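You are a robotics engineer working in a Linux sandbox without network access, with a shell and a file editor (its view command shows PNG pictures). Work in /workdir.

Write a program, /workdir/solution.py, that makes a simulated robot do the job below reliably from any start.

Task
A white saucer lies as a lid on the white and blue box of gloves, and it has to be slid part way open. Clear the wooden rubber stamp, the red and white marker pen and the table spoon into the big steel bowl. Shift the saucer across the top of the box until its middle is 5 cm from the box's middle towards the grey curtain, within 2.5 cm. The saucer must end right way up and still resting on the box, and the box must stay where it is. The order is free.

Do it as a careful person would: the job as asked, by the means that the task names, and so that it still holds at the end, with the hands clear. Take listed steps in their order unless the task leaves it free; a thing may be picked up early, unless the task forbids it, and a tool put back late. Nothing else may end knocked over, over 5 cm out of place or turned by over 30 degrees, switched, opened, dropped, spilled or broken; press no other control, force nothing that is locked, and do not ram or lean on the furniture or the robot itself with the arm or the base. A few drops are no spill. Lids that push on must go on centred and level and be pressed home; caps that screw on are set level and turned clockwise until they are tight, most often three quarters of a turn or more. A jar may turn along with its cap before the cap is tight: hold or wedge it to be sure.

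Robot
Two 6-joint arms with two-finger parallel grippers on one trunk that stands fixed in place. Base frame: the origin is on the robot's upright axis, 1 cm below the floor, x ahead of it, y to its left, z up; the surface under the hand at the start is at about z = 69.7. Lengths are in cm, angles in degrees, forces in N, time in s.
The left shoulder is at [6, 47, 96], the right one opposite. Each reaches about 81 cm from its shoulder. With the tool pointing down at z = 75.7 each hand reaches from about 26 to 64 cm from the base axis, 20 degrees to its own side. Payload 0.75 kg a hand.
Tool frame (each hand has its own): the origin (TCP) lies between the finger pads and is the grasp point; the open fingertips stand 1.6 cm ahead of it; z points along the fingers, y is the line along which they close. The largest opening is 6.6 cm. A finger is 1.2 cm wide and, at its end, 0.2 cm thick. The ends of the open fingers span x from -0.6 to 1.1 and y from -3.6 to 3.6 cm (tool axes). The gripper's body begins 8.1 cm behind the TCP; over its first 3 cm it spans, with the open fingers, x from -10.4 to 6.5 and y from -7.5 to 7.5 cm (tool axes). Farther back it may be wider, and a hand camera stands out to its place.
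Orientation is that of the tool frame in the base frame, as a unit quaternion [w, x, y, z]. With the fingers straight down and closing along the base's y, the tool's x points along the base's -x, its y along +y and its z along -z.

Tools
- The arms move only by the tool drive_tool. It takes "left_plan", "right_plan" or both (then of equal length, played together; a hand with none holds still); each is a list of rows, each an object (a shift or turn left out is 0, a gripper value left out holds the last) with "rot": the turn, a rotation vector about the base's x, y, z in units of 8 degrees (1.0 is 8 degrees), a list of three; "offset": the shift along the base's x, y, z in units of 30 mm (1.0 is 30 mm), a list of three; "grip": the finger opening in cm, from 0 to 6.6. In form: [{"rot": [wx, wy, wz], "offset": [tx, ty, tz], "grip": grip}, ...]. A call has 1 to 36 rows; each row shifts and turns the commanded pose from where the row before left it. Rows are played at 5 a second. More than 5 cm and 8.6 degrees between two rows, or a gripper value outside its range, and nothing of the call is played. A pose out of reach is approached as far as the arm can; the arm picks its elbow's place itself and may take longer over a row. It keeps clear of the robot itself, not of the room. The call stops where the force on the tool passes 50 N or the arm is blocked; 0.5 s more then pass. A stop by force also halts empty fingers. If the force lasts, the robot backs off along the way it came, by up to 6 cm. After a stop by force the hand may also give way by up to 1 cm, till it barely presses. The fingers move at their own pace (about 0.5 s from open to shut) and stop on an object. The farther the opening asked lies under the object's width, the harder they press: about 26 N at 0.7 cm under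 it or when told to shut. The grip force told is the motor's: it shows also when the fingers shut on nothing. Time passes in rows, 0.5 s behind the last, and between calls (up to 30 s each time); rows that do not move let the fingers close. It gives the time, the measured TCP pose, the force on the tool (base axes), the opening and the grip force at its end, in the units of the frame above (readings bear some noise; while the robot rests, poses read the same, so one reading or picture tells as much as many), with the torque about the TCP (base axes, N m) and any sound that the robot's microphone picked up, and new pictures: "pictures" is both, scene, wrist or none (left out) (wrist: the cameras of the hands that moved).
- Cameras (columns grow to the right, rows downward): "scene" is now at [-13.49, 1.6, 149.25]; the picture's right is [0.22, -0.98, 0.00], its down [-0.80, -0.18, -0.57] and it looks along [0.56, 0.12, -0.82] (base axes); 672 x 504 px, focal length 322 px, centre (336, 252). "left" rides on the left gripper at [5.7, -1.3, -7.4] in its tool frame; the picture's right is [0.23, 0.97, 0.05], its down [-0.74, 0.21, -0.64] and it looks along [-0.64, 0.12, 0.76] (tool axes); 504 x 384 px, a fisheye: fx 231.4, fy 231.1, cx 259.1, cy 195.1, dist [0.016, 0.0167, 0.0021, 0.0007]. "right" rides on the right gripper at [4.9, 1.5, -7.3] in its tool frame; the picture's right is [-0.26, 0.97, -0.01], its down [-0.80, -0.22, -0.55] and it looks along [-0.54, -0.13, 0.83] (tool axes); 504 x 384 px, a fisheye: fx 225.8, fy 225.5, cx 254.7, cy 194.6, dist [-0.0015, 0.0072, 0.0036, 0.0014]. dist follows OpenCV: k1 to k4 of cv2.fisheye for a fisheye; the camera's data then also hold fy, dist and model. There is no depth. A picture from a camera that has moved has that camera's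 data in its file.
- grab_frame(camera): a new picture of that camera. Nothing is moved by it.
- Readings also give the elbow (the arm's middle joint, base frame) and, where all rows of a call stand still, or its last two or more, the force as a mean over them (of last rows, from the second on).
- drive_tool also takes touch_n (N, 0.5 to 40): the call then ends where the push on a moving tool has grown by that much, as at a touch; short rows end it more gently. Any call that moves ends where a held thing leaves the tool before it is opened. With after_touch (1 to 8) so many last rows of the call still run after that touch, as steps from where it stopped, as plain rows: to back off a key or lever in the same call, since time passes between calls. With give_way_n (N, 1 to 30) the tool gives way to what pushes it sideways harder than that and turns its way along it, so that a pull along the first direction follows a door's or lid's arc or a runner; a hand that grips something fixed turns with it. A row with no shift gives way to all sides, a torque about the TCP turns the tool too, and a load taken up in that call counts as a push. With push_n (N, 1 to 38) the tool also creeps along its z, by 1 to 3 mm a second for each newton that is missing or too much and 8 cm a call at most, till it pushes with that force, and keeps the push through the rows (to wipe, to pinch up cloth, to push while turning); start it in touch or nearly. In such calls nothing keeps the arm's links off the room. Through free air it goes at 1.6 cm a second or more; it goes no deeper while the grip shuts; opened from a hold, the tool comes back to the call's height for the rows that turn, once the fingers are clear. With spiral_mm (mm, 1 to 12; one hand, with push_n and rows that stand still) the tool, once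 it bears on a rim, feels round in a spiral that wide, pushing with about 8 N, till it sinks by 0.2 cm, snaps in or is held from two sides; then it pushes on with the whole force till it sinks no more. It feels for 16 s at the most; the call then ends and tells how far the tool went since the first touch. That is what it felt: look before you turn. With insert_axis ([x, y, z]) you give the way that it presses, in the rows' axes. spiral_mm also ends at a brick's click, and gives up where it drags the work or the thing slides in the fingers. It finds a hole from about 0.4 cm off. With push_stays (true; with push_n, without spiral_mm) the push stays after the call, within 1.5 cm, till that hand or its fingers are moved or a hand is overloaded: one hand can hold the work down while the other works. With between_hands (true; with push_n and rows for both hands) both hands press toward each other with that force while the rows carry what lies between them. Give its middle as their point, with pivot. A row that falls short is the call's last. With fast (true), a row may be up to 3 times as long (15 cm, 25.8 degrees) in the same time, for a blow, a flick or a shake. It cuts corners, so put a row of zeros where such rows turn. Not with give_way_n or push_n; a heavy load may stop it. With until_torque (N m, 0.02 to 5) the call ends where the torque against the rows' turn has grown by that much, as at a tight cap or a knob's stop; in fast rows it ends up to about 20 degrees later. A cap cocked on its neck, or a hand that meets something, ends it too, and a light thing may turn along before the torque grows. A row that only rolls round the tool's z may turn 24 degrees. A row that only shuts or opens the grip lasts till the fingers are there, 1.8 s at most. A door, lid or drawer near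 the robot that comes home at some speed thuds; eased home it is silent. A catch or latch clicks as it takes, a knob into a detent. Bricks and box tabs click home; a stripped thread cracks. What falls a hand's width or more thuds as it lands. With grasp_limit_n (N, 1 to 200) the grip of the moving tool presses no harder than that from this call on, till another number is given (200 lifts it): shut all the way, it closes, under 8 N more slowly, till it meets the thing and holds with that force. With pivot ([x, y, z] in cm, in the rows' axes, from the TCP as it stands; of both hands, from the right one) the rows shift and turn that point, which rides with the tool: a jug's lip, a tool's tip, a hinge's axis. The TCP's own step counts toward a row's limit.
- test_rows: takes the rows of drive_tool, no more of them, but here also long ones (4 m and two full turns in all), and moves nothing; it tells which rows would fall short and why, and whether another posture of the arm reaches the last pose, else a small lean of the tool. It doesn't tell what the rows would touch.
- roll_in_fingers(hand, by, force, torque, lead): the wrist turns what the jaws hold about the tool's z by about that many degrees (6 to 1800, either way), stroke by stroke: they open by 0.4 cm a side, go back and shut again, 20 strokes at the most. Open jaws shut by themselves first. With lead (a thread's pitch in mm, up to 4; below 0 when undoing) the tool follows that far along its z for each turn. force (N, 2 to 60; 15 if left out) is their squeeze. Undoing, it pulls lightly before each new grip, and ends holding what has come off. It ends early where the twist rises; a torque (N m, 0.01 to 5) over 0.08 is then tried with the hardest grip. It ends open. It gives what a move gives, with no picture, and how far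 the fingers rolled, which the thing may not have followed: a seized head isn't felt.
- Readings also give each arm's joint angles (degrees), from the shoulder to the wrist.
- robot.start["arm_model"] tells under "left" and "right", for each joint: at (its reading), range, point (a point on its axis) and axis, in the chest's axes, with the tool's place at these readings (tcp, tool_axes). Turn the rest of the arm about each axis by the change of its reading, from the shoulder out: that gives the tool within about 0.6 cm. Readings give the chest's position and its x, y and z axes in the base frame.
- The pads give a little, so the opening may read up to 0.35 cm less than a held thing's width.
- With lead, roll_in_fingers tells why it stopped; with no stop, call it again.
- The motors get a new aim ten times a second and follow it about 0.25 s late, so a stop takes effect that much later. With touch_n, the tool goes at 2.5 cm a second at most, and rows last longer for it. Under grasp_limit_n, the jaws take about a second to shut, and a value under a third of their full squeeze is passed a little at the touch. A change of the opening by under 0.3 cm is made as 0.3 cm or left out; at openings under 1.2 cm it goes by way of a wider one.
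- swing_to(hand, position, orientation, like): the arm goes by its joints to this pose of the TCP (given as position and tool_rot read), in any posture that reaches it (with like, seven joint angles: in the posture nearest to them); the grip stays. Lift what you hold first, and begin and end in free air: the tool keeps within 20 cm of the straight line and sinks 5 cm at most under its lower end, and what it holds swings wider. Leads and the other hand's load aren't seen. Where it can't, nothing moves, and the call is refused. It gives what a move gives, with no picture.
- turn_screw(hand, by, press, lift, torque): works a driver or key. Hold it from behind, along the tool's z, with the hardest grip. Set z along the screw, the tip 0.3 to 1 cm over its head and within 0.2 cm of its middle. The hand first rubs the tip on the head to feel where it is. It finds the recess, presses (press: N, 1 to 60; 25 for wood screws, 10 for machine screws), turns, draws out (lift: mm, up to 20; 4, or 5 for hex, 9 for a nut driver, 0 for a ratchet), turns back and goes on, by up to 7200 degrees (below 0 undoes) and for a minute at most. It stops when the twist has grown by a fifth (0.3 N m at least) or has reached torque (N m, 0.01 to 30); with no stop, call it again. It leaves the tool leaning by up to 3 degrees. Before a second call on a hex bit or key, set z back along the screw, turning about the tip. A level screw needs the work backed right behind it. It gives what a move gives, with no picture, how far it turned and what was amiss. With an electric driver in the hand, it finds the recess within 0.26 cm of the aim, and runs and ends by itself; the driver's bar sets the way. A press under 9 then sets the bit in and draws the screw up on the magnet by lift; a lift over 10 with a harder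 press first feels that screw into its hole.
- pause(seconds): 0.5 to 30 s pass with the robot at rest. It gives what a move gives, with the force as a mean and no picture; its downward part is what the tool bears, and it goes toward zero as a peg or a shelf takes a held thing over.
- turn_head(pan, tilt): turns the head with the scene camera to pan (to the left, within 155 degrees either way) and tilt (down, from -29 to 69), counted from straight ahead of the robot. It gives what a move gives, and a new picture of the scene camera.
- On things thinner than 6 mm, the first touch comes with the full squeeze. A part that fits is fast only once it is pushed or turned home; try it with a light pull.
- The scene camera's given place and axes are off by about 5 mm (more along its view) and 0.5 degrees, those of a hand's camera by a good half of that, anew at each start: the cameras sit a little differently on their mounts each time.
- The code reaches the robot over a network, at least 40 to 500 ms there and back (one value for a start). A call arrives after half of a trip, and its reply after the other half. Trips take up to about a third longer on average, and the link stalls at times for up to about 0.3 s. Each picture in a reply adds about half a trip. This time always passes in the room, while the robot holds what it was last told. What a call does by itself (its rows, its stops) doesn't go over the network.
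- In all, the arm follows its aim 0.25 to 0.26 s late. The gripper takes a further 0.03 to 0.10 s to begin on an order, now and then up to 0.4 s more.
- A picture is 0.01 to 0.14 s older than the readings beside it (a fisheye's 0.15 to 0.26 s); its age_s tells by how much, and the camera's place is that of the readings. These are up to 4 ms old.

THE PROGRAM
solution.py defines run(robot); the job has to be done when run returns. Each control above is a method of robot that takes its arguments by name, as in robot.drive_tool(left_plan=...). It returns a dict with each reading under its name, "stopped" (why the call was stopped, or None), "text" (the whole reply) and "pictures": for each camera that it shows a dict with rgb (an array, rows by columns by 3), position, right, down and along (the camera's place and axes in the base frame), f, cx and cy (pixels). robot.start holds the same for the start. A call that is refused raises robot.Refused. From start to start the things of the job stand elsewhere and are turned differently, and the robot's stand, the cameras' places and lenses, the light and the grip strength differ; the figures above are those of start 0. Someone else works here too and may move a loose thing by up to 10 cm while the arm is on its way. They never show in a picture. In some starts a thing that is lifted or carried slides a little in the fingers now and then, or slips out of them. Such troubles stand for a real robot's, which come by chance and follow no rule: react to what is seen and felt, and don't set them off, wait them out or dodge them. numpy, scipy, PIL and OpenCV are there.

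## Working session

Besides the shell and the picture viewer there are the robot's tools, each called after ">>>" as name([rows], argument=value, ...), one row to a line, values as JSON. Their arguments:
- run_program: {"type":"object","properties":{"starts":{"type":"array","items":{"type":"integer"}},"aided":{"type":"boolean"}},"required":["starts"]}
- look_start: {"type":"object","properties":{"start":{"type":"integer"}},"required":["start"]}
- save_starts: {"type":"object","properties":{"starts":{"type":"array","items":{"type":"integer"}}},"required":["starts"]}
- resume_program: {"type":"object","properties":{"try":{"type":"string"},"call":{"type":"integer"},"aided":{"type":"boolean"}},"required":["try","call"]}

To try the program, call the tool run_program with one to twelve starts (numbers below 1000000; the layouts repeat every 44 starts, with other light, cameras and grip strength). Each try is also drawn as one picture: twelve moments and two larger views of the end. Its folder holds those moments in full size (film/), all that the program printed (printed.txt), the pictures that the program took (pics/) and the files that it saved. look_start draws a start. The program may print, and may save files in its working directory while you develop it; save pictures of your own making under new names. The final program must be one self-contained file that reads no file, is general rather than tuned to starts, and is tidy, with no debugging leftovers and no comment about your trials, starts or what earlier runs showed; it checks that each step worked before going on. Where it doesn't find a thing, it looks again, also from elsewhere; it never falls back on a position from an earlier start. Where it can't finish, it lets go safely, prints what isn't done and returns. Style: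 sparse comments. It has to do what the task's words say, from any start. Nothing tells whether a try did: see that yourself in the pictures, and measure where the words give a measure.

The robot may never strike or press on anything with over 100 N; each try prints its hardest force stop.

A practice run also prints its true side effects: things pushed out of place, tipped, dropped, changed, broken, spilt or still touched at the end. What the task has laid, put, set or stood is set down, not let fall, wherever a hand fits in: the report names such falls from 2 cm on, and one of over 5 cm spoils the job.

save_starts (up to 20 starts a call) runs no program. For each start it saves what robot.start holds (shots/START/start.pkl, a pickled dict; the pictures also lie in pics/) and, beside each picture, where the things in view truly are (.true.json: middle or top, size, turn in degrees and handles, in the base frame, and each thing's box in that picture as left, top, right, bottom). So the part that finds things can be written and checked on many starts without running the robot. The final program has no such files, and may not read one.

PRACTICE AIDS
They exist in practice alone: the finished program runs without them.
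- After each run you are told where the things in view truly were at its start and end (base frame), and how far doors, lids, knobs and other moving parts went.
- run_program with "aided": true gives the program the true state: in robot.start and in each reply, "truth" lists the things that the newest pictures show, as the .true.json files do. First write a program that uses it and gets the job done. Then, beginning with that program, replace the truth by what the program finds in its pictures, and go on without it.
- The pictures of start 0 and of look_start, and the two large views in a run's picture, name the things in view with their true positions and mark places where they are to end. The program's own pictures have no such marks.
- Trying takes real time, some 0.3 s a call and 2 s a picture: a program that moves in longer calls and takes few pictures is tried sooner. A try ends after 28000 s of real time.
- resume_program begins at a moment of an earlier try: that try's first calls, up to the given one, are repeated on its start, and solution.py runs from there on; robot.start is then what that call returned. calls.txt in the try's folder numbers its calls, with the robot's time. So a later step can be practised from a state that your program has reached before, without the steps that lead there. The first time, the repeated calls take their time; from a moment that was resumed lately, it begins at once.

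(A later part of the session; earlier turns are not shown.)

```bash
cd /workdir/dev && ls -la && cat final.sh build.sh && wc -l p*.py ../solution.py
```

```text
total 62456
drwxr-xr-x 2 agent agent     4096 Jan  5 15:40 .
drwxr-xr-x 9 agent agent     4096 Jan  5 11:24 ..
-rw-r--r-- 1 agent agent   260149 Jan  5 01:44 a.png
-rw-r--r-- 1 agent agent    59846 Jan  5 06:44 before_tidy.py
-rw-r--r-- 1 agent agent      120 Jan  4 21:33 build.sh
-rw-r--r-- 1 agent agent    15711 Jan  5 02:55 col.pkl
-rw-r--r-- 1 agent agent     1453 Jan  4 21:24 collect.py
-rw-r--r-- 1 agent agent     4485 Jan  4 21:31 common.py
-rw-r--r-- 1 agent agent     1366 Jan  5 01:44 cue.py
-rw-r--r-- 1 agent agent    11933 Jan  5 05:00 e40.py
-rw-r--r-- 1 agent agent      742 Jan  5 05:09 e41.py
-rw-r--r-- 1 agent agent      873 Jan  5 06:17 e50.py
-rw-r--r-- 1 agent agent      164 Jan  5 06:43 e51.py
-rw-r--r-- 1 agent agent     6251 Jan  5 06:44 e52.py
-rw-r--r-- 1 agent agent    15804 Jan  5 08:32 e53.py
-rw-r--r-- 1 agent agent    12042 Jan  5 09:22 e54.py
-rw-r--r-- 1 agent agent     1833 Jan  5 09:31 e55.py
-rw-r--r-- 1 agent agent      381 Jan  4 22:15 ed.py
-rw-r--r-- 1 agent agent     1553 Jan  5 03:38 ev.py
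-rw-r--r-- 1 agent agent      160 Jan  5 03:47 final.sh
-rw-r--r-- 1 agent agent     1883 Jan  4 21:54 kin.py
-rw-r--r-- 1 agent agent     2584 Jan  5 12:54 logger.py
-rw-r--r-- 1 agent agent   861529 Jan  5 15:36 m.png
-rw-r--r-- 1 agent agent   149083 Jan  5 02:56 m1.png
-rw-r--r-- 1 agent agent    81268 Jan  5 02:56 m2.png
-rw-r--r-- 1 agent agent     1509 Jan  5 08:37 mock.py
-rw-r--r-- 1 agent agent      765 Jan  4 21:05 mont.py
-rw-r--r-- 1 agent agent    14074 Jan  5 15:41 p1_vision.py
-rw-r--r-- 1 agent agent    13404 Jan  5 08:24 p1_vision_023.py
-rw-r--r-- 1 agent agent    13623 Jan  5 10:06 p1_vision_027.py
-rw-r--r-- 1 agent agent    14044 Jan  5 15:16 p1_vision_033.py
-rw-r--r-- 1 agent agent    13217 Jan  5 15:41 p2_hand.py
-rw-r--r-- 1 agent agent    10963 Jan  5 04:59 p2_hand_017.py
-rw-r--r-- 1 agent agent    11038 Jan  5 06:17 p2_hand_021.py
-rw-r--r-- 1 agent agent    11503 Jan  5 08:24 p2_hand_023.py
-rw-r--r-- 1 agent agent    12596 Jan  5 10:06 p2_hand_027.py
-rw-r--r-- 1 agent agent    12879 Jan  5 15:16 p2_hand_033.py
-rw-r--r-- 1 agent agent    50336 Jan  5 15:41 p3_job.py
-rw-r--r-- 1 agent agent    33777 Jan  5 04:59 p3_job_017.py
-rw-r--r-- 1 agent agent    36108 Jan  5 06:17 p3_job_021.py
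-rw-r--r-- 1 agent agent    36398 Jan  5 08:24 p3_job_023.py
-rw-r--r-- 1 agent agent    45009 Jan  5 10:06 p3_job_027.py
-rw-r--r-- 1 agent agent    49496 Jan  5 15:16 p3_job_033.py
-rw-r--r-- 1 agent agent      368 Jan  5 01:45 pic.py
-rw-r--r-- 1 agent agent     2078 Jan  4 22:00 probe_id.py
-rw-r--r-- 1 agent agent 61595302 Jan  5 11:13 propped.pkl
-rw-r--r-- 1 agent agent    59729 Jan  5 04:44 solution_017.py
-rw-r--r-- 1 agent agent    60142 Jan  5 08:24 solution_023.py
-rw-r--r-- 1 agent agent    74938 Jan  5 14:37 solution_033.py
-rw-r--r-- 1 agent agent      668 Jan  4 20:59 summ.py
-rw-r--r-- 1 agent agent     1104 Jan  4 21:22 t1.py
-rw-r--r-- 1 agent agent      904 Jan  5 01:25 t10.py
-rw-r--r-- 1 agent agent      941 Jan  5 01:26 t11.py
-rw-r--r-- 1 agent agent     1247 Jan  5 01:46 t12.py
-rw-r--r-- 1 agent agent     1890 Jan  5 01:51 t13.py
-rw-r--r-- 1 agent agent     1141 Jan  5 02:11 t14.py
-rw-r--r-- 1 agent agent     1789 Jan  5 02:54 t15.py
-rw-r--r-- 1 agent agent     1642 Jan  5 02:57 t16.py
-rw-r--r-- 1 agent agent     1603 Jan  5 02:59 t17.py
-rw-r--r-- 1 agent agent     2541 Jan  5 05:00 t18.py
-rw-r--r-- 1 agent agent      469 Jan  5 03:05 t19.py
-rw-r--r-- 1 agent agent     1636 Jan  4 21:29 t2.py
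-rw-r--r-- 1 agent agent      686 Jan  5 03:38 t20.py
-rw-r--r-- 1 agent agent     1581 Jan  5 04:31 t21.py
-rw-r--r-- 1 agent agent     1314 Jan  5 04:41 t22.py
-rw-r--r-- 1 agent agent      739 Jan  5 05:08 t23.py
-rw-r--r-- 1 agent agent     1373 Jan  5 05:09 t24.py
-rw-r--r-- 1 agent agent      533 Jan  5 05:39 t25.py
-rw-r--r-- 1 agent agent     1127 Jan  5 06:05 t26.py
-rw-r--r-- 1 agent agent     1127 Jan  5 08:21 t27.py
-rw-r--r-- 1 agent agent     1242 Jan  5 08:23 t28.py
-rw-r--r-- 1 agent agent     1454 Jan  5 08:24 t29.py
-rw-r--r-- 1 agent agent      485 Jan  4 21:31 t3.py
-rw-r--r-- 1 agent agent      880 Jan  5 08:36 t30.py
-rw-r--r-- 1 agent agent     1736 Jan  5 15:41 t31.py
-rw-r--r-- 1 agent agent     1103 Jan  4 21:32 t4.py
-rw-r--r-- 1 agent agent     1838 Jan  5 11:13 t40.py
-rw-r--r-- 1 agent agent     1181 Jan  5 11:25 t41.py
-rw-r--r-- 1 agent agent     2662 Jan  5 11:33 t42.py
-rw-r--r-- 1 agent agent      578 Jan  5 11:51 t43.py
-rw-r--r-- 1 agent agent     1585 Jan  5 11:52 t44.py
-rw-r--r-- 1 agent agent      915 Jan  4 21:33 t5.py
-rw-r--r-- 1 agent agent      392 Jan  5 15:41 t50.py
-rw-r--r-- 1 agent agent      933 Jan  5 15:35 t51.py
-rw-r--r-- 1 agent agent      490 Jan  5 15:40 t52.py
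-rw-r--r-- 1 agent agent      818 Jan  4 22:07 t6.py
-rw-r--r-- 1 agent agent     1215 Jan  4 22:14 t7.py
-rw-r--r-- 1 agent agent      985 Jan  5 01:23 t8.py
-rw-r--r-- 1 agent agent      849 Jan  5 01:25 t9.py
-rw-r--r-- 1 agent agent      603 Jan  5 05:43 tj.py
-rw-r--r-- 1 agent agent     1453 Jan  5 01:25 tl.py
-rw-r--r-- 1 agent agent      326 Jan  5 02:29 tx.py
cd /workdir/dev; cat p1_vision.py p2_hand.py p3_job.py | grep -v '^ *note(' > ../solution.py; python3 -m py_compile ../solution.py; grep -c note ../solution.py
cd /workdir/dev; cat p1_vision.py p2_hand.py p3_job.py logger.py > ../solution.py; python3 -m py_compile ../solution.py
   306 p1_vision.py
   293 p1_vision_023.py
   297 p1_vision_027.py
   305 p1_vision_033.py
   288 p2_hand.py
   243 p2_hand_017.py
   243 p2_hand_021.py
   252 p2_hand_023.py
   279 p2_hand_027.py
   286 p2_hand_033.py
   972 p3_job.py
   685 p3_job_017.py
   720 p3_job_021.py
   729 p3_job_023.py
   881 p3_job_027.py
   953 p3_job_033.py
     9 pic.py
    31 probe_id.py
  1627 ../solution.py
  9399 total
```

```bash
cd /workdir/dev && cat p3_job.py
```

```text
# ---------------------------------------------------------------- the job

@dataclass
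class Handling:
    width: float  # where it is held
    opening: float  # added to the width on the way in
    along: tuple  # least, best and greatest place for the fingers along its axis
    balls: np.ndarray  # its body as rows of (x, y, z, radius)
    height: float = 0  # at which it is held, if not with the fingertips on the surface
    pitch: float = 0


def balls(xs, z, radius, y=0.0):
    return np.stack(np.broadcast_arrays(np.asarray(xs, float), y, z, radius), -1)


HANDLING = {
    'marker': Handling(1.7, 1.2, (-4.3, 0, 4.3), balls(np.linspace(-5.8, 5.8, 9), 0.85, 0.85)),
    'spoon': Handling(0.7, 1.5, (-2.8, -2, 1.5),
                      np.r_[balls([-8.7, -6, -3, 0, 3, 8.6], [0.3, 0.4, 0.8, 1.2, 1.4, 0.9], 0.3),
                            balls([6], 0.9, 0.9), balls([6, 6], 1.0, 0.3, [-1.5, 1.5])]),
    'stamp': Handling(2.9, 3.0, (0, 0, 0),
                      np.r_[balls([0, 0], [KNOB_H, 3.4], [KNOB_R, 0.9]),
                            balls([-2.1, 0, 2.1], 0.9, 0.9, 0.6), balls([-2.1, 0, 2.1], 0.9, 0.9, -0.6)], KNOB_H),
    'fallen stamp': Handling(1.6, 3.2, (0, 0, 0),
                             np.r_[balls([2.25, -0.3], 1.45, [KNOB_R, 0.9]),
                                   balls([-2.5] * 3, 1.4, 1.4, [-1.6, 0, 1.6])]),
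}
HANDLING.update({form: Handling(0.7, 2.0, (-2.3, 0, 1.8), propped(HANDLING['spoon'].balls, pitch),
                                PROPPED_H + 0.4, pitch) for form, pitch in PROPPED.items()})
FORMS = {'stamp': ('stamp', 'fallen stamp'), 'marker': ('marker',), 'spoon': ('spoon',)}

# The gripper behind its fingers: their roots, the rail, the hand camera, its bracket and the wrist.
BODY = np.array([(x, y, -4.6) for x in (-2, 3.2) for y in (-3, 3)]
                + [(x, y, z) for x in (-2.2, 2.2) for y in (-7.5, -5, 5, 7.5) for z in (-7.3, -10.5)]
                + [(6.5, y, z) for y in (-2, 2) for z in (-6.6, -9)]
                + [(x, y, z) for x in (-5, -8, -11) for y in (-2.5, 2.5) for z in (-9.5, -14)]
                + [(x, y, z) for x, y in oval(3.2, 6) for z in (-14, -18, -22)])
# The same parts as blocks, by their undersides: middle x, half length, half width, z.
BLOCKS = np.array([(0.6, 2.6, 3, -4.6), (0, 2.2, 7.5, -7.3), (3, 3.5, 2, -6.6), (-5.5, 5.5, 2.5, -9.5)])
TRUNK = np.array([18.5, 60.0, 82.5])  # its upper front corner
LOOKOUTS = (-4, 0), (-16, 4), (-16, -16), (0, -16), (16, -4), (-16, 26), (0, 16), (0, 34), (16, 18)
SLIDE, RUN_UP, PUSH_OPENING = 5.0, 1.2, 5.0
SURE, CLEAR, CERTAIN = 0.55, 0.65, 0.75  # how well a model matches
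POOR, HOPELESS = 15, 55  # the costs from which a move is avoided, and not tried at all
RELEASE_GAP = 1.6


def optimum(cost, low, high, count=2400):
    """Minimise a cost that takes many candidates at once, by ever narrower sampling."""
    random = np.random.default_rng(0)
    low, high = np.array(low, float), np.array(high, float)
    trials = random.uniform(low, high, (count, len(low)))
    for spread in (0.1, 0.06, 0.04, 0.02, 0.01):
        kept = trials[np.argsort(cost(trials))[:count // 60]]
        moved = random.normal(np.repeat(kept, 15, 0), spread * (high - low))
        trials = np.r_[kept, np.clip(moved, low, high)]
    costs = cost(trials)
    return trials[costs.argmin()], costs.min()


def lack(value, wanted):
    return np.maximum(wanted - value, 0) ** 2


def corner_distance(*outside):
    outside = np.stack(np.broadcast_arrays(*outside), -1)
    return norm(outside.clip(0)) + outside.max(-1).clip(None, 0)


def posed(xy, z, yaw, lean_along, lean_across):
    """Poses whose lean is given along and across their own heading."""
    along, across = heading(yaw), heading(yaw + 90)
    return np.stack(np.broadcast_arrays(*xy.T, z, yaw, *(lean_along * along + lean_across * across)), -1)


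class Job:
    def __init__(self, robot):
        self.robot, self.reply = robot, robot.start
        self.left, self.right = Hand(self, 'left'), Hand(self, 'right')
        self.table, self.scale = FLOOR + TABLE_H, 1.0
        # The table's own axes: from where the box first stood, x runs along it to the curtain.
        self.origin, self.facing, self.table_edge = None, 0.0, -40.0
        self.bad_spots = []  # where no free table was met
        self.scene_shift = np.zeros(3)
        self.seen = {}  # a loose thing that has gone out of sight stays here, with a match of zero
        self.released = {}  # what was let go in the bowl, as balls around the bowl's axis
        self.doubted = None  # a thing let go from fingers that may have been empty
        self.astray = set()  # what has had a mishap, and may lie anywhere and anyhow
        self.reluctance = {}  # grows with each try of a hand at a thing
        self.overview, self.looked_at = None, None
        self.upsets = 0  # mishaps since the hands were last free
        self.saucer_place, self.pushes = None, 0

    def best_hand(self, cost, low, high):
        plans = [(hand, *optimum(lambda c: cost(hand, c), low, high)) for hand in (self.right, self.left)]
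        return min(plans, key=lambda plan: plan[2])

    def nearest_hand(self, xy):
        return self.left if xy[1] > 0 else self.right

    @property
    def placer(self):
        return self.nearest_hand(self.seen['bowl'].xy)

    # ------------------------------------------------------------ where things are

    @property
    def box_top(self):
        return self.table + BOX[2] * self.scale

    def scene(self):
        view = View(self.robot.grab_frame(camera='scene')['pictures']['scene'], self.scene_shift)
        for hand in (self.left, self.right):
            upper_arm = np.array([hand.shoulder, hand.reading('elbow')])
            if ((upper_arm - view.position) @ view.axes[:, 2] > 20).all():
                view.hide(skin(upper_arm, [4, 8]))
        return view

    def look_at(self, hand, xy, z, distance):
        lean = hand.within_reach(posed(xy, z + 10, 0, 0, 0))[4:]
        over = backed(np.r_[xy, z, 0.45 * bearing(xy - hand.shoulder[:2]), lean], distance)
        self.approach(hand, over, over)
        return hand.view()

    def from_table(self, xy):
        return self.origin + turned(xy, self.facing)

    def in_area(self, xy, low, high):
        local = turned(xy - self.origin, -self.facing)
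        return ((local > low) & (local < high)).all(-1)

    def table_room(self, xy):
        """How far places lie inside the table's near edge and clear of the trunk."""
        trunk = np.maximum(xy[..., 0] - TRUNK[0], np.abs(xy[..., 1]) - TRUNK[1])
        edge = (xy - self.origin) @ heading(self.facing) - self.table_edge
        return np.min([trunk, edge, *(norm(xy - spot) - 4 for spot in self.bad_spots)], 0)

    def workable(self, xy, reach):
        near = norm(np.abs(xy) - self.left.shoulder[:2]) < reach
        return near & (np.abs(xy) > TRUNK[:2]).any(-1) & self.in_area(xy, (self.table_edge - 2, -28), (24, 46))

    def on_box(self, xy, margin=0.0):
        box = self.seen['box']
        return (np.abs(turned(xy - box.xy, -box.yaw)) < BOX[:2] * self.scale / 2 + margin).all(-1)

    def near(self, name, xy, radius):
        return norm(xy - self.seen[name].xy) < radius * self.scale

    def in_bowl(self, thing):
        return self.near('bowl', thing.xy, 7.5) and thing.z > self.table

    def update(self, view, name, reach, turn=0):
        found = view.find(self.seen[name], self.scale, reach, turn)
        if found.match >= SURE:
            self.seen[name] = found
        note('update', found)
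        return found.match >= SURE

    def find_bowl(self, view, centre, reach, allowed=None):
        """Its apparent size gives the workplace's scale, and with it a first guess of the table's height."""
        self.scale = 1.02
        for reach, step, spread in ((reach, 0.4, span(0.17, 0.012)), (3, 0.1, span(0.04, 0.002))):
            scales = self.scale + spread
            bowls = view.scan('bowl', centre, reach, step, [(FLOOR + TABLE_H * s, s, 0) for s in scales], allowed)
            centre = best_of(bowls).xy
            self.scale = np.average(scales, weights=[lack(best_of(bowls).score - b.score, 0.06) for b in bowls])
        self.table = FLOOR + TABLE_H * self.scale
        return centre

    def find_fixtures(self, view, bowl_xy):
        bowl = view.find(Sighting('bowl', bowl_xy, self.table), self.scale, 8)
        guess = Sighting('box', bowl.xy, self.table, bearing(bowl.xy - view.position[:2]))
        box = view.find(guess, self.scale, 40, 80, lambda xy: np.abs(norm(xy - bowl.xy) - 28) < 13)
        self.origin, self.facing = box.xy, box.yaw
        self.seen = {'bowl': bowl, 'box': box,
                     'saucer': view.find(Sighting('saucer', box.xy, self.box_top), self.scale, 8),
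                     'tub': view.find(Sighting('tub', self.from_table([10, -24]), self.table, bearing(view.axes[:, 2])),
                                      self.scale, 24, 0, lambda xy: self.in_area(xy, (-12, -38), (32, -12)))}
        note('survey', self.scale, self.table, *self.seen.values())
        return np.mean([box.match, self.seen['saucer'].match, bowl.match])

    def find_table_edge(self, view):
        """It shows as a dark band parallel to the box's end, unless the trunk hides it."""
        along = np.arange(-7, -40, -0.25)
        xy = self.from_table(np.stack(np.meshgrid(along, np.arange(-30, 46), indexing='ij'), -1))
        light = view.brightness(np.insert(xy, 2, self.table, -1))
        over_trunk = xy + (view.position[:2] - xy) * (TRUNK[2] - self.table) / (view.position[2] - self.table)
        light[(np.abs(over_trunk) < TRUNK[:2] + 1.5).all(-1)] = np.nan
        steps = [np.nanmedian(row) if np.isfinite(row).sum() > 15 else 0 for row in light[:-6] - light[6:]]
        self.table_edge = max([self.table_edge, *along[4:-2][np.array(steps) > max(0.2, 0.6 * max(steps))]])
        note('edge', max(steps), self.table_edge)

    def face(self, pan):
        for hand in (self.left, self.right):
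            hand.make_way(pan)
        self.reply = self.robot.turn_head(pan=float(np.clip(pan, -150, 150)), tilt=55)
        return self.scene()

    def first_look(self):
        """Look about for the bowl that has the box and the saucer beside it."""
        def untried(xy):
            near = norm(np.abs(xy) - self.left.shoulder[:2]) < 85
            return near & np.all([norm(xy - place) > 12 for _, place in tried], 0)

        def inspect(xy):
            centred = self.face(bearing(xy - view.position[:2]) - 10)
            return centred, self.find_fixtures(centred, self.find_bowl(centred, xy, 16))

        tried = []
        for pan in self.robot.start['head pan, tilt'][0] + np.array([0, -20, 20, -50, 50]):
            view, way = self.face(pan), heading(pan)
            centre = view.position[:2] + (65 + 35 * abs(way[1])) * way
            bowl_xy = self.find_bowl(view, centre, 28 + 20 * np.abs(way[::-1]), untried)
            view, match = inspect(bowl_xy)
            if match > CLEAR + 0.05:
                return view
            tried.append((match, bowl_xy))
        view, match = inspect(max(tried, key=lambda trial: trial[0])[1])
        if match < CLEAR - 0.05:
            raise Trouble('the bowl, the box and the saucer are not all in view')
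        return view

    def feel_table(self):
        def pose(c):
            return posed(self.from_table(c[..., :2]), self.table, self.facing + c[..., 2], 0, 0)

        def cost(hand, c):
            poses = pose(c)
            return (self.awkwardness(hand, poses) + 0.2 * lack(self.finger_room(poses, 0), 7)
                    + lack(self.table_room(poses[:, :2]), 5.5) + 0.1 * norm(c[:, :2]))

        hand, spot, _ = self.best_hand(cost, (-26, -20, -60), (6, 28, 60))
        goal = pose(spot)
        hand.grip(1.3)
        self.bad_spots.append(goal[:2])
        self.travel(hand, goal + 3 * UP)
        felt, height = hand.lower(goal - 4 * UP), hand.tip[2]
        note('table', hand.side, spot, height - self.table)
        hand.nudge(5 * UP[:3])
        hand.grip(OPEN)
        if not felt or height - self.table > 2.4:
            raise Trouble('the table was not felt where it should be')
        self.bad_spots.pop()
        return height

    def survey(self):
        """Measure the workplace, and line the head camera up with a hand's."""
        view = self.first_look()
        self.find_table_edge(view)
        self.find_things(view)
        felt = self.feel_table()
        self.scale *= np.sqrt((view.position[2] - felt) / (view.position[2] - self.table))
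        self.table = felt
        self.find_fixtures(view, self.seen['bowl'].xy)
        self.find_things(view)
        saucer = self.seen['saucer']
        close = self.look_at(self.nearest_hand(saucer.xy), saucer.xy, saucer.z, 14).find(saucer, self.scale, 6)
        note('shift', close, close.xy - saucer.xy)
        if close.match >= SURE:
            trust = 0.6 + 0.2 * ramp(norm(saucer.xy - view.position[:2]), 70, 100)
            self.scene_shift[:2] = trust * (close.xy - saucer.xy)
        return True

    def search(self, view, name, centre, reach):
        """The best sighting of a loose thing on any surface that could bear it and that the camera can see."""
        def sight_line(xy, height):
            return xy + (view.position[:2] - xy) * height * self.scale / (view.position[2] - self.table)

        def on_saucer(xy):
            return self.near('saucer', xy, 4)

        def on_table(xy):
            hidden = [self.near('bowl', sight_line(xy, h), r) for r, h in zip(BOWL_R, BOWL_H)]
            hidden += [self.near('tub', sight_line(xy, h), TUB_FOOT_R) for h in (0, TUB_H / 2, TUB_H)]
            hidden += [self.on_box(xy), self.on_box(sight_line(xy, BOX[2] - 1))]
            return self.workable(xy, 76) & ~np.any(hidden, 0)

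        surfaces = [(self.table, on_table), (self.box_top, lambda xy: self.on_box(xy, 1) & ~on_saucer(xy)),
                    (self.box_top + (0.6 if name == 'stamp' else 1.3) * self.scale, on_saucer)]
        if name != 'spoon':
            surfaces.append((self.table + (0.4 if name == 'stamp' else 2.4), lambda xy: self.near('bowl', xy, 6)))
        options = [(form, *surface) for surface in surfaces for form in FORMS[name]]
        if name == 'spoon' and name in self.astray:
            options += [(form, self.table, lambda xy: self.on_box(xy, 5.5) & ~self.on_box(xy, -1)) for form in PROPPED]
        grid = centre + np.stack(np.meshgrid(*(span(r, 0.5) for r in np.broadcast_to(reach, 2))), -1)
        found = []
        for form, z, allowed in options:
            area = grid[allowed(grid)]
            if len(area):
                guess, turn = Sighting(form, (area.min(0) + area.max(0)) / 2, z), 90 if form == 'stamp' else 180
                found.append(view.find(guess, self.scale, np.ptp(area, axis=0) / 2, turn, allowed))
        note('search', *found)
        found = [f for f in found if min(f.score, f.match) >= SURE + 0.04 * (name == 'spoon')]
        return max(found, key=lambda thing: self.credit(view, thing), default=None)
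< truncated lines 298-673 >
...ses * [1, 1, 1, 1, 0, 0] + [0, 0, 0, turn, 0, 0], 1.0)
                retakes.append(self.awkwardness(self.placer, retake) + (norm(retake[:, 4:]) / 10) ** 2)
            edge = self.table_room(placed(poses, hand.load[:, :3])[..., :2]).min(-1)
            room = np.minimum(self.descent_room(hand, poses, skip), self.finger_room(poses + 3 * UP, OPEN, skip) + 1)
            return (self.awkwardness(hand, poses) + np.min(retakes, 0) + 6 * lack(room, 3) + 0.08 * lack(room, 7)
                    + 4 * lack(edge, 3.5) + 0.03 * lack(edge, 10) + 4 * self.tilting(hand, poses)
                    + 1e-5 * (hand.roll(poses) - hand.roll(hand.pose)) ** 2)

        choice, total = optimum(cost, (max(self.table_edge, -28), -14, -180, -30, -30), (8, 30, 180, 30, 30), 6000)
        return pose(choice), total

    def put_on_table(self, hand, goal):
        note('relay', goal, self.descent_room(hand, goal[None])[0])
        try:
            self.travel(hand, goal + 5 * UP)
            hand.settle(goal + 2 * UP, 0.5)
            if not hand.lower(self.sunk(hand, goal) - 4 * UP):
                raise Trouble('the table was not felt where it should be')
        except Trouble:
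            if hand.held_width:
                self.bad_spots.append(goal[:2])
            raise
        self.let_go(hand)

    def box_spot(self, hand, name, choice, side):
        """A pose, and its cost, that lays a rod across the box's near end."""
        box = self.seen['box']
        xy = box.xy - (BOX[0] / 2 - 2.1) * self.scale * heading(box.yaw)
        laid = Sighting(name, xy, self.box_top, box.yaw + side)

        def cost(c):
            room = self.load_room(hand, self.grasp_pose(laid, c), ('box', 'saucer', name))
            return self.grasp_cost(hand, name, laid, c) + 200 * lack(room, 1.5) + ((c[:, 2] - choice[2]) / 3) ** 2

        best, total = optimum(cost, (*choice[:2], -38, -30, 0), (*choice[:2], 38, 30, 0), 600)
        return self.grasp_pose(laid, best), total + self.grasp_choice(self.placer, name, laid)[1]

    def plan_delivery(self, hand, name, choice):
        """A move, and its cost, that puts the load in the bowl, or lays it down for the hand nearer to the bowl."""
        def direct():
            return partial(self.put_in_bowl, hand, name), self.bowl_spot(hand, name)[1]

        def relay(put, goal, cost):
            return partial(put, hand, goal), cost

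        if hand is self.placer:
            return direct()
        plans = [relay(self.put_on_table, *self.table_spot(hand, (name,)))]
        if plans[0][1] > POOR / 2 and norm(self.seen['bowl'].xy - hand.shoulder[:2]) < REACH + 13:
            plans.append(direct())
        if plans[0][1] > POOR and (name == 'marker' or (name == 'spoon' and name in self.astray)):
            plans += [relay(self.put_on_box, *self.box_spot(hand, name, choice, side)) for side in (-90, 90)]
        return min(plans, key=lambda plan: plan[1])

    def put_on_box(self, hand, goal):
        self.travel(hand, goal + 8 * UP)
        hand.settle(goal + 4 * UP, 0.5)
        saucer = hand.view().find(self.seen['saucer'], self.scale, 3)
        note('box relay', goal, saucer, self.seen['saucer'])
        if saucer.match < SURE - 0.1:
            raise Trouble('the saucer is no longer there')
        goal[:2] += saucer.xy - self.seen['saucer'].xy
        hand.settle(goal + 2 * UP, 0.2)
        if not hand.lower(goal - 2.5 * UP):
            raise Trouble("the box's top was not felt where it should be")
        self.let_go(hand)

    def bowl_spot(self, hand, name):
        """A pose, and its cost, that sets the load low in the bowl, or as near to that as the arm reaches."""
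        bowl = self.seen['bowl']
        far_side = bowl.xy + 1.3 * heading(self.facing)

        def pose(c):
            poses = posed(bowl.xy + c[..., :2], 0, *np.moveaxis(c[..., 2:], -1, 0))
            return self.resting(hand, poses, lambda xy: self.table + self.scale * np.interp(
                (norm(xy - bowl.xy) + 0.3) / self.scale, BOWL_R, BOWL_H))

        def cost(c):
            poses = pose(c)
            fall = hand.shortfall(poses)
            poses[:, 2] += fall
            points = placed(poses, hand.load[:, :3])
            room = self.descent_room(hand, poses, ('bowl', name))
            sinking = points[..., 2].mean(-1) - self.table - (4.4 if name == 'spoon' else 2.3) * self.scale
            out, across = hand.overreach(poses - 1.3 * UP)
            stretch = hand.arm(poses)[0]
            reach = np.minimum(3.5 * lack(-out, 0.9), 2) + 3.5 * lack(-across, 0.9) + 50 * lack(-stretch, -REACH)
            return (self.crowding(hand, poses) + reach + 1.5 * sinking + lack(-sinking, -3) + fall * (1 + fall)
                    + self.tilting(hand, poses) + 3 * lack(room, 1.0) + 0.4 * lack(room, 2.2)
                    + 3 * lack(-norm(points[..., :2] - bowl.xy).max(-1), -BOWL_R[3] * self.scale)
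                    + 3 * lack(-norm(c[:, :2]), -8 * self.scale)
                    + 0.3 * (name == 'stamp') * norm(points[..., :2].mean(1) - far_side) ** 2
                    + 1e-5 * (hand.roll(poses) - hand.roll(hand.pose)) ** 2)

        plans = [optimum(cost, (-8, -8, yaw, -38, -30), (8, 8, yaw + 90, 38, 30), 1500) for yaw in range(0, 360, 90)]
        choice, total = min(plans, key=lambda plan: plan[1])
        return pose(choice), total

    def bowl_watch(self):
        """A test for whether the bowl has since given way: hardly any of its rim then looks as it does now."""
        def rim_profiles():
            light = self.scene().brightness(np.insert(xy, 2, self.table + BOWL_H[-1] * self.scale, -1))
            return light - light.mean(1, keepdims=True)

        def yields():
            change = norm(rim_profiles() - before) / (norm(before) + 0.1)
            note('rim', np.percentile(change, [10, 20, 30, 40]))
            return np.percentile(change, 20) > 0.33

        xy = self.seen['bowl'].xy + oval(1, 48)[:, None] * (BOWL_R[-1] * self.scale + span(2, 0.2))[:, None]
        before = rim_profiles()
        return yields

    def put_in_bowl(self, hand, name):
        rim = self.table + BOWL_H[-1] * self.scale
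        for _ in range(3):
            goal, _ = self.bowl_spot(hand, name)
            note('bowl plan', goal[:2] - self.seen['bowl'].xy, goal, _, hand.shortfall(goal))
            self.travel(hand, backed(np.r_[self.seen['bowl'].xy - 3 * heading(goal[3]), rim, goal[3:]], 11))
            bowl = hand.view().find(self.seen['bowl'], self.scale, 14)
            note('bowl far', bowl)
            if bowl.match < SURE - 0.1:
                bowl = self.scene().find(self.seen['bowl'], self.scale, 14)
                if bowl.match < SURE - 0.1:
                    raise Trouble('the bowl is not in view')
            if norm(bowl.xy - self.seen['bowl'].xy) < 4:
                break
            self.move_bowl(bowl)
        shift = (bowl.xy - self.seen['bowl'].xy) / 2
        creep = 6 if name == 'spoon' else 2.5  # the spoon may have swung down in the fingers
        hand.settle(np.r_[goal[:2] + shift, goal[2] + max(5, creep + 1.5), goal[3:]], 0.7)
        floor = hand.view().find(Sighting('bowl floor', self.seen['bowl'].xy + shift, self.table), self.scale, 1.6)
        note('bowl near', floor)
        if floor.match >= SURE - 0.1:
            shift = floor.xy - self.seen['bowl'].xy
        body = np.c_[placed(goal, hand.load[:, :3]) - [*self.seen['bowl'].xy, 0], hand.load[:, 3]]
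        goal[:2] += shift
        end = goal + UP * (-1 if name == 'stamp' else 0.5)
        hand.settle(goal + UP * max(creep, hand.shortfall(goal) + 1), 0.3)
        hand.lower(end + UP * hand.shortfall(end), self.bowl_watch())
        self.released[name] = body
        self.astray.discard(name)
        self.doubted = name if hand.opening < SHUT else None
        self.let_go(hand)

    def move_bowl(self, bowl):
        for name in FORMS:
            if name in self.seen and self.in_bowl(self.seen[name]):
                self.seen[name] = replace(self.seen[name], xy=self.seen[name].xy + bowl.xy - self.seen['bowl'].xy)
        self.seen['bowl'] = bowl

    def free_hands(self):
        """Set down what is held, and get the hands up and open."""
        for hand in (self.left, self.right):
            if not hand.at_rest:
                drawn = backed(hand.pose, 5)
                hand.follow(drawn, drawn + UP * max(0, self.table + 18 * self.scale - drawn[2]), pace=1.5)
            if hand.held_width:
                self.put_on_table(hand, self.table_spot(hand)[0])
            elif hand.opening < OPEN - 0.2:
                hand.grip(OPEN)

    def retire(self):
        self.free_hands()
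        self.park()
        return True

    def is_cleared(self, name):
        """What was let go in the bowl may lie hidden there, but must not be seen anywhere else."""
        self.look_around()
        if name not in self.released:
            self.locate(name, CLEAR)
        elif name == self.doubted:
            self.locate(name, CERTAIN)
            self.doubted = None
        thing = self.seen.get(name)
        if thing and thing.match > CERTAIN and not self.in_bowl(thing):
            self.released.pop(name, None)
        if not (thing and thing.match) and name not in self.released:
            raise Trouble('it is nowhere to be seen')
        return name in self.released or self.in_bowl(thing)

    def persist(self, subject, step, tries):
        """Repeat a step until it reports its aim reached, recovering from mishaps on the way."""
        for _ in range(tries):
            if self.upsets > 4:
                break
            try:
                if self.upsets:
                    self.free_hands()
                    self.upsets = 0
                if step():
                    return True
            except (Trouble, self.robot.Refused) as trouble:
                print(f'{subject}: {trouble}')
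                self.upsets += 1
                self.astray.add(subject)
                if isinstance(trouble, NoWay):
                    break
        return False

    def carry(self, name):
        """Bring a thing one stage nearer to the bowl; tell whether it was there already."""
        if self.is_cleared(name):
            return True
        hand, choice = self.pick(name)
        deliver, _ = self.plan_delivery(hand, name, choice)
        deliver()
        return False

    def clear(self, name):
        self.reluctance = {self.left: 0, self.right: 0}
        return self.persist(name, lambda: self.carry(name), 7) or name in self.released

    # ------------------------------------------------------------ the saucer

    # A choice is (turn, lean_along, lean_across, bearing). Both open fingers push the rim,
    # which keeps the saucer on its line.

    def push_pose(self, choice, centre, gone=-RUN_UP):
        turn, lean_along, lean_across, course = np.moveaxis(choice, -1, 0)
        contact = np.sqrt((SAUCER_R * self.scale) ** 2 - (PUSH_OPENING / 2 + 0.1) ** 2) + 0.85
        poses = posed(centre + (heading(course) * (gone - contact)).T, self.box_top + SAUCER_H * self.scale,
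                      course + 180 * np.round(turn / 180), lean_along, lean_across)
        return backed(poses, 0.7 - SAUCER_H * self.scale)

    def plan_push(self, way):
        def cost(hand, c):
            length, miss = norm(way) * heading(c[:, 3] - bearing(way))
            start, end = self.push_pose(c, self.seen['saucer'].xy), self.push_pose(c, self.seen['saucer'].xy, length)
            back = -(start[:, 4:] * heading(c[:, 3]).T).sum(1)
            room = np.min([self.finger_room(p, OPEN, ('box', 'saucer')) for p in (start + 4 * UP, start, end)], 0)
            return (self.awkwardness(hand, start) + self.awkwardness(hand, end) + 0.3 * self.headroom(hand, end)
                    + 3 * lack(room, 2.5) + 3 * miss ** 2 + ((back - 8) / 12) ** 2 + (c[:, 2] / 4) ** 2)

        return self.best_hand(cost, (-180, -35, -15, bearing(way) - 50), (180, 35, 15, bearing(way) + 50))

    def push_saucer(self, hand, choice, length):
        saucer = self.seen['saucer']
        planned = self.push_pose(choice, saucer.xy)
        self.travel(hand, planned + 9 * UP)
        hand.settle(planned + 4 * UP, 0.5)
        close = hand.view().find(saucer, self.scale, 3)
        note('saucer near', close)
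        if close.match < SURE - 0.1:
            raise Trouble('the saucer is no longer there')
        hand.grip(PUSH_OPENING)
        start, above = self.push_pose(choice, close.xy), 0
        hand.settle(start + 1.5 * UP, 0.3)
        if self.on_box(planned[:2], -1.0):
            felt = hand.lower(start + (self.box_top - 2.3 - start[2]) * UP)
            above = hand.tip[2] - self.box_top
            if not felt or above > 1.3:
                raise Trouble("the box's top was not felt where it should be")
        hand.settle(start + above * UP, 0.2)
        for gone in np.linspace(-RUN_UP, length, int(length + RUN_UP) + 2)[1:]:
            hand.follow(self.push_pose(choice, close.xy, gone) + above * UP, pace=0.5)
        hand.nudge(np.r_[-1.5 * heading(choice[3]), 1.5], pace=0.7)
        hand.nudge(7 * UP[:3])
        hand.grip(OPEN)

    def place_saucer(self):
        """Push the saucer towards its place; tell whether it was there already."""
        self.look_around()
        way = self.saucer_place - self.seen['saucer'].xy
        note('way', way)
        if norm(way) < min(1.0 + 0.25 * self.pushes, 1.9):
            return True
        hand, choice, cost = self.plan_push(way)
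        note('push plan', hand.side, choice, cost, way)
        if norm(way) < 1.9 and cost > 3:
            return True
        if cost > HOPELESS:
            raise NoWay('no hand has room to push it')
        self.pushes += 1
        self.push_saucer(hand, choice, way @ heading(choice[3]))
        return False

    def slide_saucer(self):
        """Its place lies along the box, away from the robot, towards the curtain."""
        if any(self.on_box(self.seen[name].xy, 1) for name in FORMS if name in self.seen and name not in self.released):
            print('saucer: loose things on the box are in its way')
            return False
        if not self.pushes:
            self.saucer_place = self.seen['box'].xy + SLIDE * heading(self.seen['box'].yaw)
        return self.persist('saucer', self.place_saucer, 5)


def run(robot):
    job = Job(robot)
    undone = ['nothing was cleared', 'the saucer was not slid']
    if job.persist('survey', job.survey, 3):
        # Each round checks the one before, and makes good what it finds amiss.
        for _ in range(3):
            undone = [f'the {name} is not in the bowl' for name in FORMS if not job.clear(name)]
            if not job.slide_saucer():
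                undone.append('the saucer is not in its place')
    if not job.persist('parking', job.retire, 3):
        undone.append('the hands are not clear')
    print(f"Not done: {'; '.join(undone)}." if undone else 'Done.')
```

```bash
cd /workdir/dev && sed -n 296,500p p3_job.py
```

```text
        found = [f for f in found if min(f.score, f.match) >= SURE + 0.04 * (name == 'spoon')]
        return max(found, key=lambda thing: self.credit(view, thing), default=None)

    def credit(self, view, thing):
        """A sighting's score, less if nothing could rest that way, and more if the head camera agrees with it."""
        body = thing.points(HANDLING[thing.model].balls * self.scale)
        low = body[:, 2] < self.box_top - 2.5
        credit = thing.score - 0.15 * self.on_box(body[low, :2], -1.5).any()
        if thing.model in PROPPED:
            credit -= 0.04 if self.on_box(body[~low, :2], 1).any() else 0.2
        if view is not self.overview:
            credit += 0.7 * self.overview.find(thing, self.scale, 1.6, 5).score
        return credit

    def look_around(self):
        self.park()
        if self.looked_at is self.reply:
            return
        self.looked_at, view = self.reply, self.scene()
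        self.update(view, 'bowl', 14)
        self.update(view, 'box', 12, 20)
        self.update(view, 'saucer', 12)
        self.find_things(view)

    def find_things(self, view):
        self.overview = view
        for name in FORMS:
            found = self.search(view, name, self.origin, 50)
            weak = not found or (found.match < CERTAIN and not self.in_bowl(found))
            if weak and name in self.released:
                self.seen.pop(name, None)
            elif found:
                self.seen[name] = replace(found, match=SURE) if weak and name in self.astray else found
            elif name in self.seen:
                self.seen[name] = replace(self.seen[name], match=0)

    def locate(self, name, enough):
        """Unless the head camera has seen a thing well enough, look all over the table with the hands' cameras."""
        spots = self.from_table(LOOKOUTS)
        if name in self.seen:
            spots = np.r_[[self.seen[name].xy], spots]
        for xy in spots[self.workable(spots, 72)]:
            known = self.seen.get(name)
            if known and known.match > enough:
                break
            found = self.search(self.look_at(self.nearest_hand(xy), xy, self.table, 24), name, xy, 16)
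            if found and not (known and known.match > found.match):
                self.seen[name] = found

    # ------------------------------------------------------------ keeping clear

    def distance(self, points, skip=(), inside=False):
        """From points, outside or inside the bowl, to the nearest obstacle other than the table."""
        xy, s = points[..., :2], self.scale
        z = points[..., 2] - self.table
        far = [corner_distance(*np.moveaxis(np.abs(points) - TRUNK, -1, 0))]
        for name, thing in self.seen.items():
            if name in skip:
                continue
            r = norm(xy - thing.xy)
            if name == 'box':
                side = np.abs(turned(xy - thing.xy, -thing.yaw)) - BOX[:2] * s / 2
                far.append(corner_distance(side[..., 0], side[..., 1], z - BOX[2] * s))
            elif name == 'saucer':
                far.append(corner_distance(r - SAUCER_R * s, np.abs(z - (BOX[2] + SAUCER_H - 0.5) * s) - 0.5))
            elif name == 'tub':
                wall = r - np.interp(z / s, [0, TUB_H], [TUB_FOOT_R, TUB_R]) * s
                far.append(corner_distance(wall, z - TUB_H * s) - 1.5)
            elif name == 'bowl':
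                wall = 0.8 * (r - np.interp(z / s, BOWL_H, BOWL_R) * s)
                far.append(corner_distance(np.where(inside, -wall, wall), z - BOWL_H[-1] * s))
            else:
                body = HANDLING[thing.model].balls * s
                far += [norm(points - centre) - radius for centre, radius in zip(thing.points(body), body[:, 3])]
        for name in self.released.keys() - self.seen.keys():
            far += [norm(points - [*self.seen['bowl'].xy, 0] - ball[:3]) - ball[3] for ball in self.released[name]]
        return np.min(far, 0)

    def rim_room(self, poses):
        rim = self.seen['bowl'].points(np.insert(oval(BOWL_R[-1], 36), 2, BOWL_H[-1], 1) * self.scale)
        x, y, z = np.moveaxis((rim - poses[:, None, :3]) @ tool_axes(poses) + TIP, -1, 0)[..., None]
        middle, length, width, underside = BLOCKS.T
        return corner_distance(np.abs(x - middle) - length, np.abs(y) - width, z - underside).min((1, 2))

    def crowding(self, hand, poses):
        """A cost for how near the gripper's body and the forearm come to anything, and the wrist to its limits."""
        body = placed(poses, BODY)
        wall = np.interp((poses[:, 2:3] - self.table) / self.scale, BOWL_H, BOWL_R)
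        inside = self.near('bowl', poses[:, None, :2], np.maximum(wall, 9))
        far = self.distance(body, inside=inside & self.near('bowl', body[..., :2], BOWL_R[-1]))
        far = np.minimum(far, body[..., 2] - self.table)
        if inside.any():
            far = np.where(inside, np.minimum(far, self.rim_room(poses)[:, None]), far)
        joints = hand.joints(poses)
        elbow, wrist, _ = hand.links(joints)
        far = np.minimum(far.min(-1), self.distance(np.linspace(wrist, elbow, 9)).min(0) - 3)
        roll = np.abs([joints[:, 5], hand.roll(poses)]).max(0)
        limits = lack(joints[:, 4], 20) + lack(-joints[:, 4], -115) + 0.5 * lack(-roll, -155)
        return 0.25 * lack(far, 3.7) + lack(far, 2.3) + 8 * lack(far, 1.6) + 0.1 * limits

    def awkwardness(self, hand, poses):
        """Crowding, and the lack of reach to spare for feeling the way down."""
        spare = -np.maximum(*hand.overreach(poses - 1.3 * UP))
        return self.crowding(hand, poses) + 3.5 * lack(spare, 0.9) + 60 * hand.shortfall(poses) ** 2

    def finger_room(self, poses, opening, skip=()):
        return self.distance(placed(poses, np.concatenate([finger(opening, 1), finger(opening, -1)], -2)), skip).min(-1)

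    def load_room(self, hand, poses, skip=()):
        return (self.distance(placed(poses, hand.load[:, :3]), skip) - hand.load[:, 3]).min(-1)

    def descent_room(self, hand, poses, skip=()):
        """For the load on its way down, and for the fingers on their way down and up again."""
        rooms = [self.load_room(hand, poses + rise * UP, skip) for rise in (0, 3, 6.5)]
        opening = 2 * hand.load[:, 3].max() + RELEASE_GAP
        rooms += [self.finger_room(poses + rise * UP, opening, skip) for rise in (0, 5)]
        return np.min(rooms, 0)

    def travel(self, hand, goal):
        """Go up, across and down to a pose, no higher than the obstacles demand."""
        if goal is not hand.rest:
            self.park(self.left if hand is self.right else self.right)
        here, goal = hand.pose, hand.unwound(goal)
        routes = []
        for z in min(here[2], goal[2]) + np.arange(0, 36, 2.5):
            start, end = (pose + UP * max(z - pose[2], 0) for pose in (here, goal))
            for via in (None, (30, -10), (30, 5), (40, -3)):
                middle = [] if via is None else [np.r_[via, (start[2:] + end[2:]) / 2]]
                routes.append([start, *middle, end, goal])

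        def cost(route):
            poses = hand.path(route, 2.0)
            room = self.finger_room(poses, hand.opening)
            if hand.held_width:
                room = np.minimum(room, self.load_room(hand, poses))
            aside = np.abs((poses[:, :2] - self.from_table([0, 8])) @ heading(self.facing + 90))
            low = lack(poses[:, 2] - self.table, 22 * ramp(aside, 15, 30))
            return (self.crowding(hand, poses) + lack(room, 3.5) + 0.02 * low + 0.15).sum()

        hand.follow(*min(routes, key=cost))

    def park(self, *hands):
        for hand in hands or (self.left, self.right):
            if not hand.at_rest:
                self.travel(hand, hand.rest)

    def headroom(self, hand, poses):
        return sum(self.crowding(hand, hand.within_reach(poses + rise * UP)) for rise in (5, 10))

    def approach(self, hand, pose, target):
        """Travel to about a pose, to where there is room to go on to a target."""
        def cost(shifts):
            poses = pose + np.pad(shifts, ((0, 0), (0, 3)))
            onward = sum(self.crowding(hand, hand.within_reach(poses + k * (target - poses))) for k in (0, 0.4))
            return onward + self.headroom(hand, poses) + 0.1 * norm(shifts) ** 2

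        shift, _ = optimum(cost, (-5, -5, -2), (5, 5, 2), 400)
        note('approach', shift)
        self.travel(hand, pose + np.r_[shift, 0, 0, 0])

    # ------------------------------------------------------------ picking up

    # A choice is (along, turn, lean_along, lean_across, skew). Where room is short, a rod that lies
    # on the table is taken askew, and the closing fingers turn it.

    def grasp_opening(self, thing, choice):
        how = HANDLING[thing.model]
        cos, sin = heading(choice[..., 4])
        return np.minimum((how.width * self.scale + how.opening + 1.7 * np.abs(sin)) / cos, OPEN)

    def grasp_pose(self, thing, choice):
        along, turn, lean_along, lean_across, skew = np.moveaxis(choice, -1, 0)
        how = HANDLING[thing.model]
        xy = thing.xy + np.multiply.outer(along * self.scale, heading(thing.yaw))
        yaw = thing.yaw + (turn if thing.model == 'stamp' else 180 * np.round(turn / 180) + skew)
        if how.height:
            z = thing.z + (how.height + np.tan(np.radians(how.pitch)) * along) * self.scale
            return backed(posed(xy, z, yaw, lean_along, lean_across), -1.7)
        lower_corner = (self.grasp_opening(thing, choice) / 2 * np.abs(heading(lean_across)[1])
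                        + 0.6 * np.abs(heading(lean_along)[1]))
        return posed(xy, thing.z + lower_corner, yaw, lean_along, lean_across)

    def gripped(self, thing, choice):
        """A thing's balls as they lie once the fingers have closed."""
        x, y, z, radius = (HANDLING[thing.model].balls * self.scale).T
        along = choice[..., :1] * self.scale
        (cos, sin), axis = heading(thing.yaw + choice[..., 4:]), heading(thing.yaw)
        return np.stack(np.broadcast_arrays(thing.xy[0] + along * axis[0] + (x - along) * cos - y * sin,
                                            thing.xy[1] + along * axis[1] + (x - along) * sin + y * cos,
                                            thing.z + z, radius), -1)

    def grasp_cost(self, hand, name, thing, choices):
        along, turn, lean_along, lean_across, skew = choices.T
        how, reverse = HANDLING[thing.model], np.abs(turn) > 90
        poses, body = self.grasp_pose(thing, choices), self.gripped(thing, choices)
        skip = [name] + [n for n, top in (('box', self.table + 3), ('saucer', self.box_top + 0.2)) if thing.z > top]
        room = self.finger_room(poses, self.grasp_opening(thing, choices), skip)
        turning_room = (self.distance(body[..., :3], skip) - body[..., 3]).min(-1)
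        tipping = ('saucer' in skip) * lack(-norm(poses[:, :2] - self.seen['saucer'].xy), -1.5)
        seen_end_on = bool(how.pitch) * lack(np.where(reverse, -how.pitch, how.pitch) + lean_along, -25)
        return (self.awkwardness(hand, poses) + 0.3 * self.headroom(hand, poses) + tipping + 0.03 * seen_end_on
                + 6 * lack(room, 0.8) + 0.08 * (along - how.along[1]) ** 2
                + (lean_along / 14) ** 2 + (lean_across / (12 if thing.model == 'stamp' else 7)) ** 2
                + np.abs(skew) / 12 * (1 + 3 * lack(turning_room, 1)) + (skew / 40) ** 2
                + 0.5 * (thing.model == 'spoon') * reverse + 0.02 * lack(-np.abs(hand.roll(poses)), -143))
```

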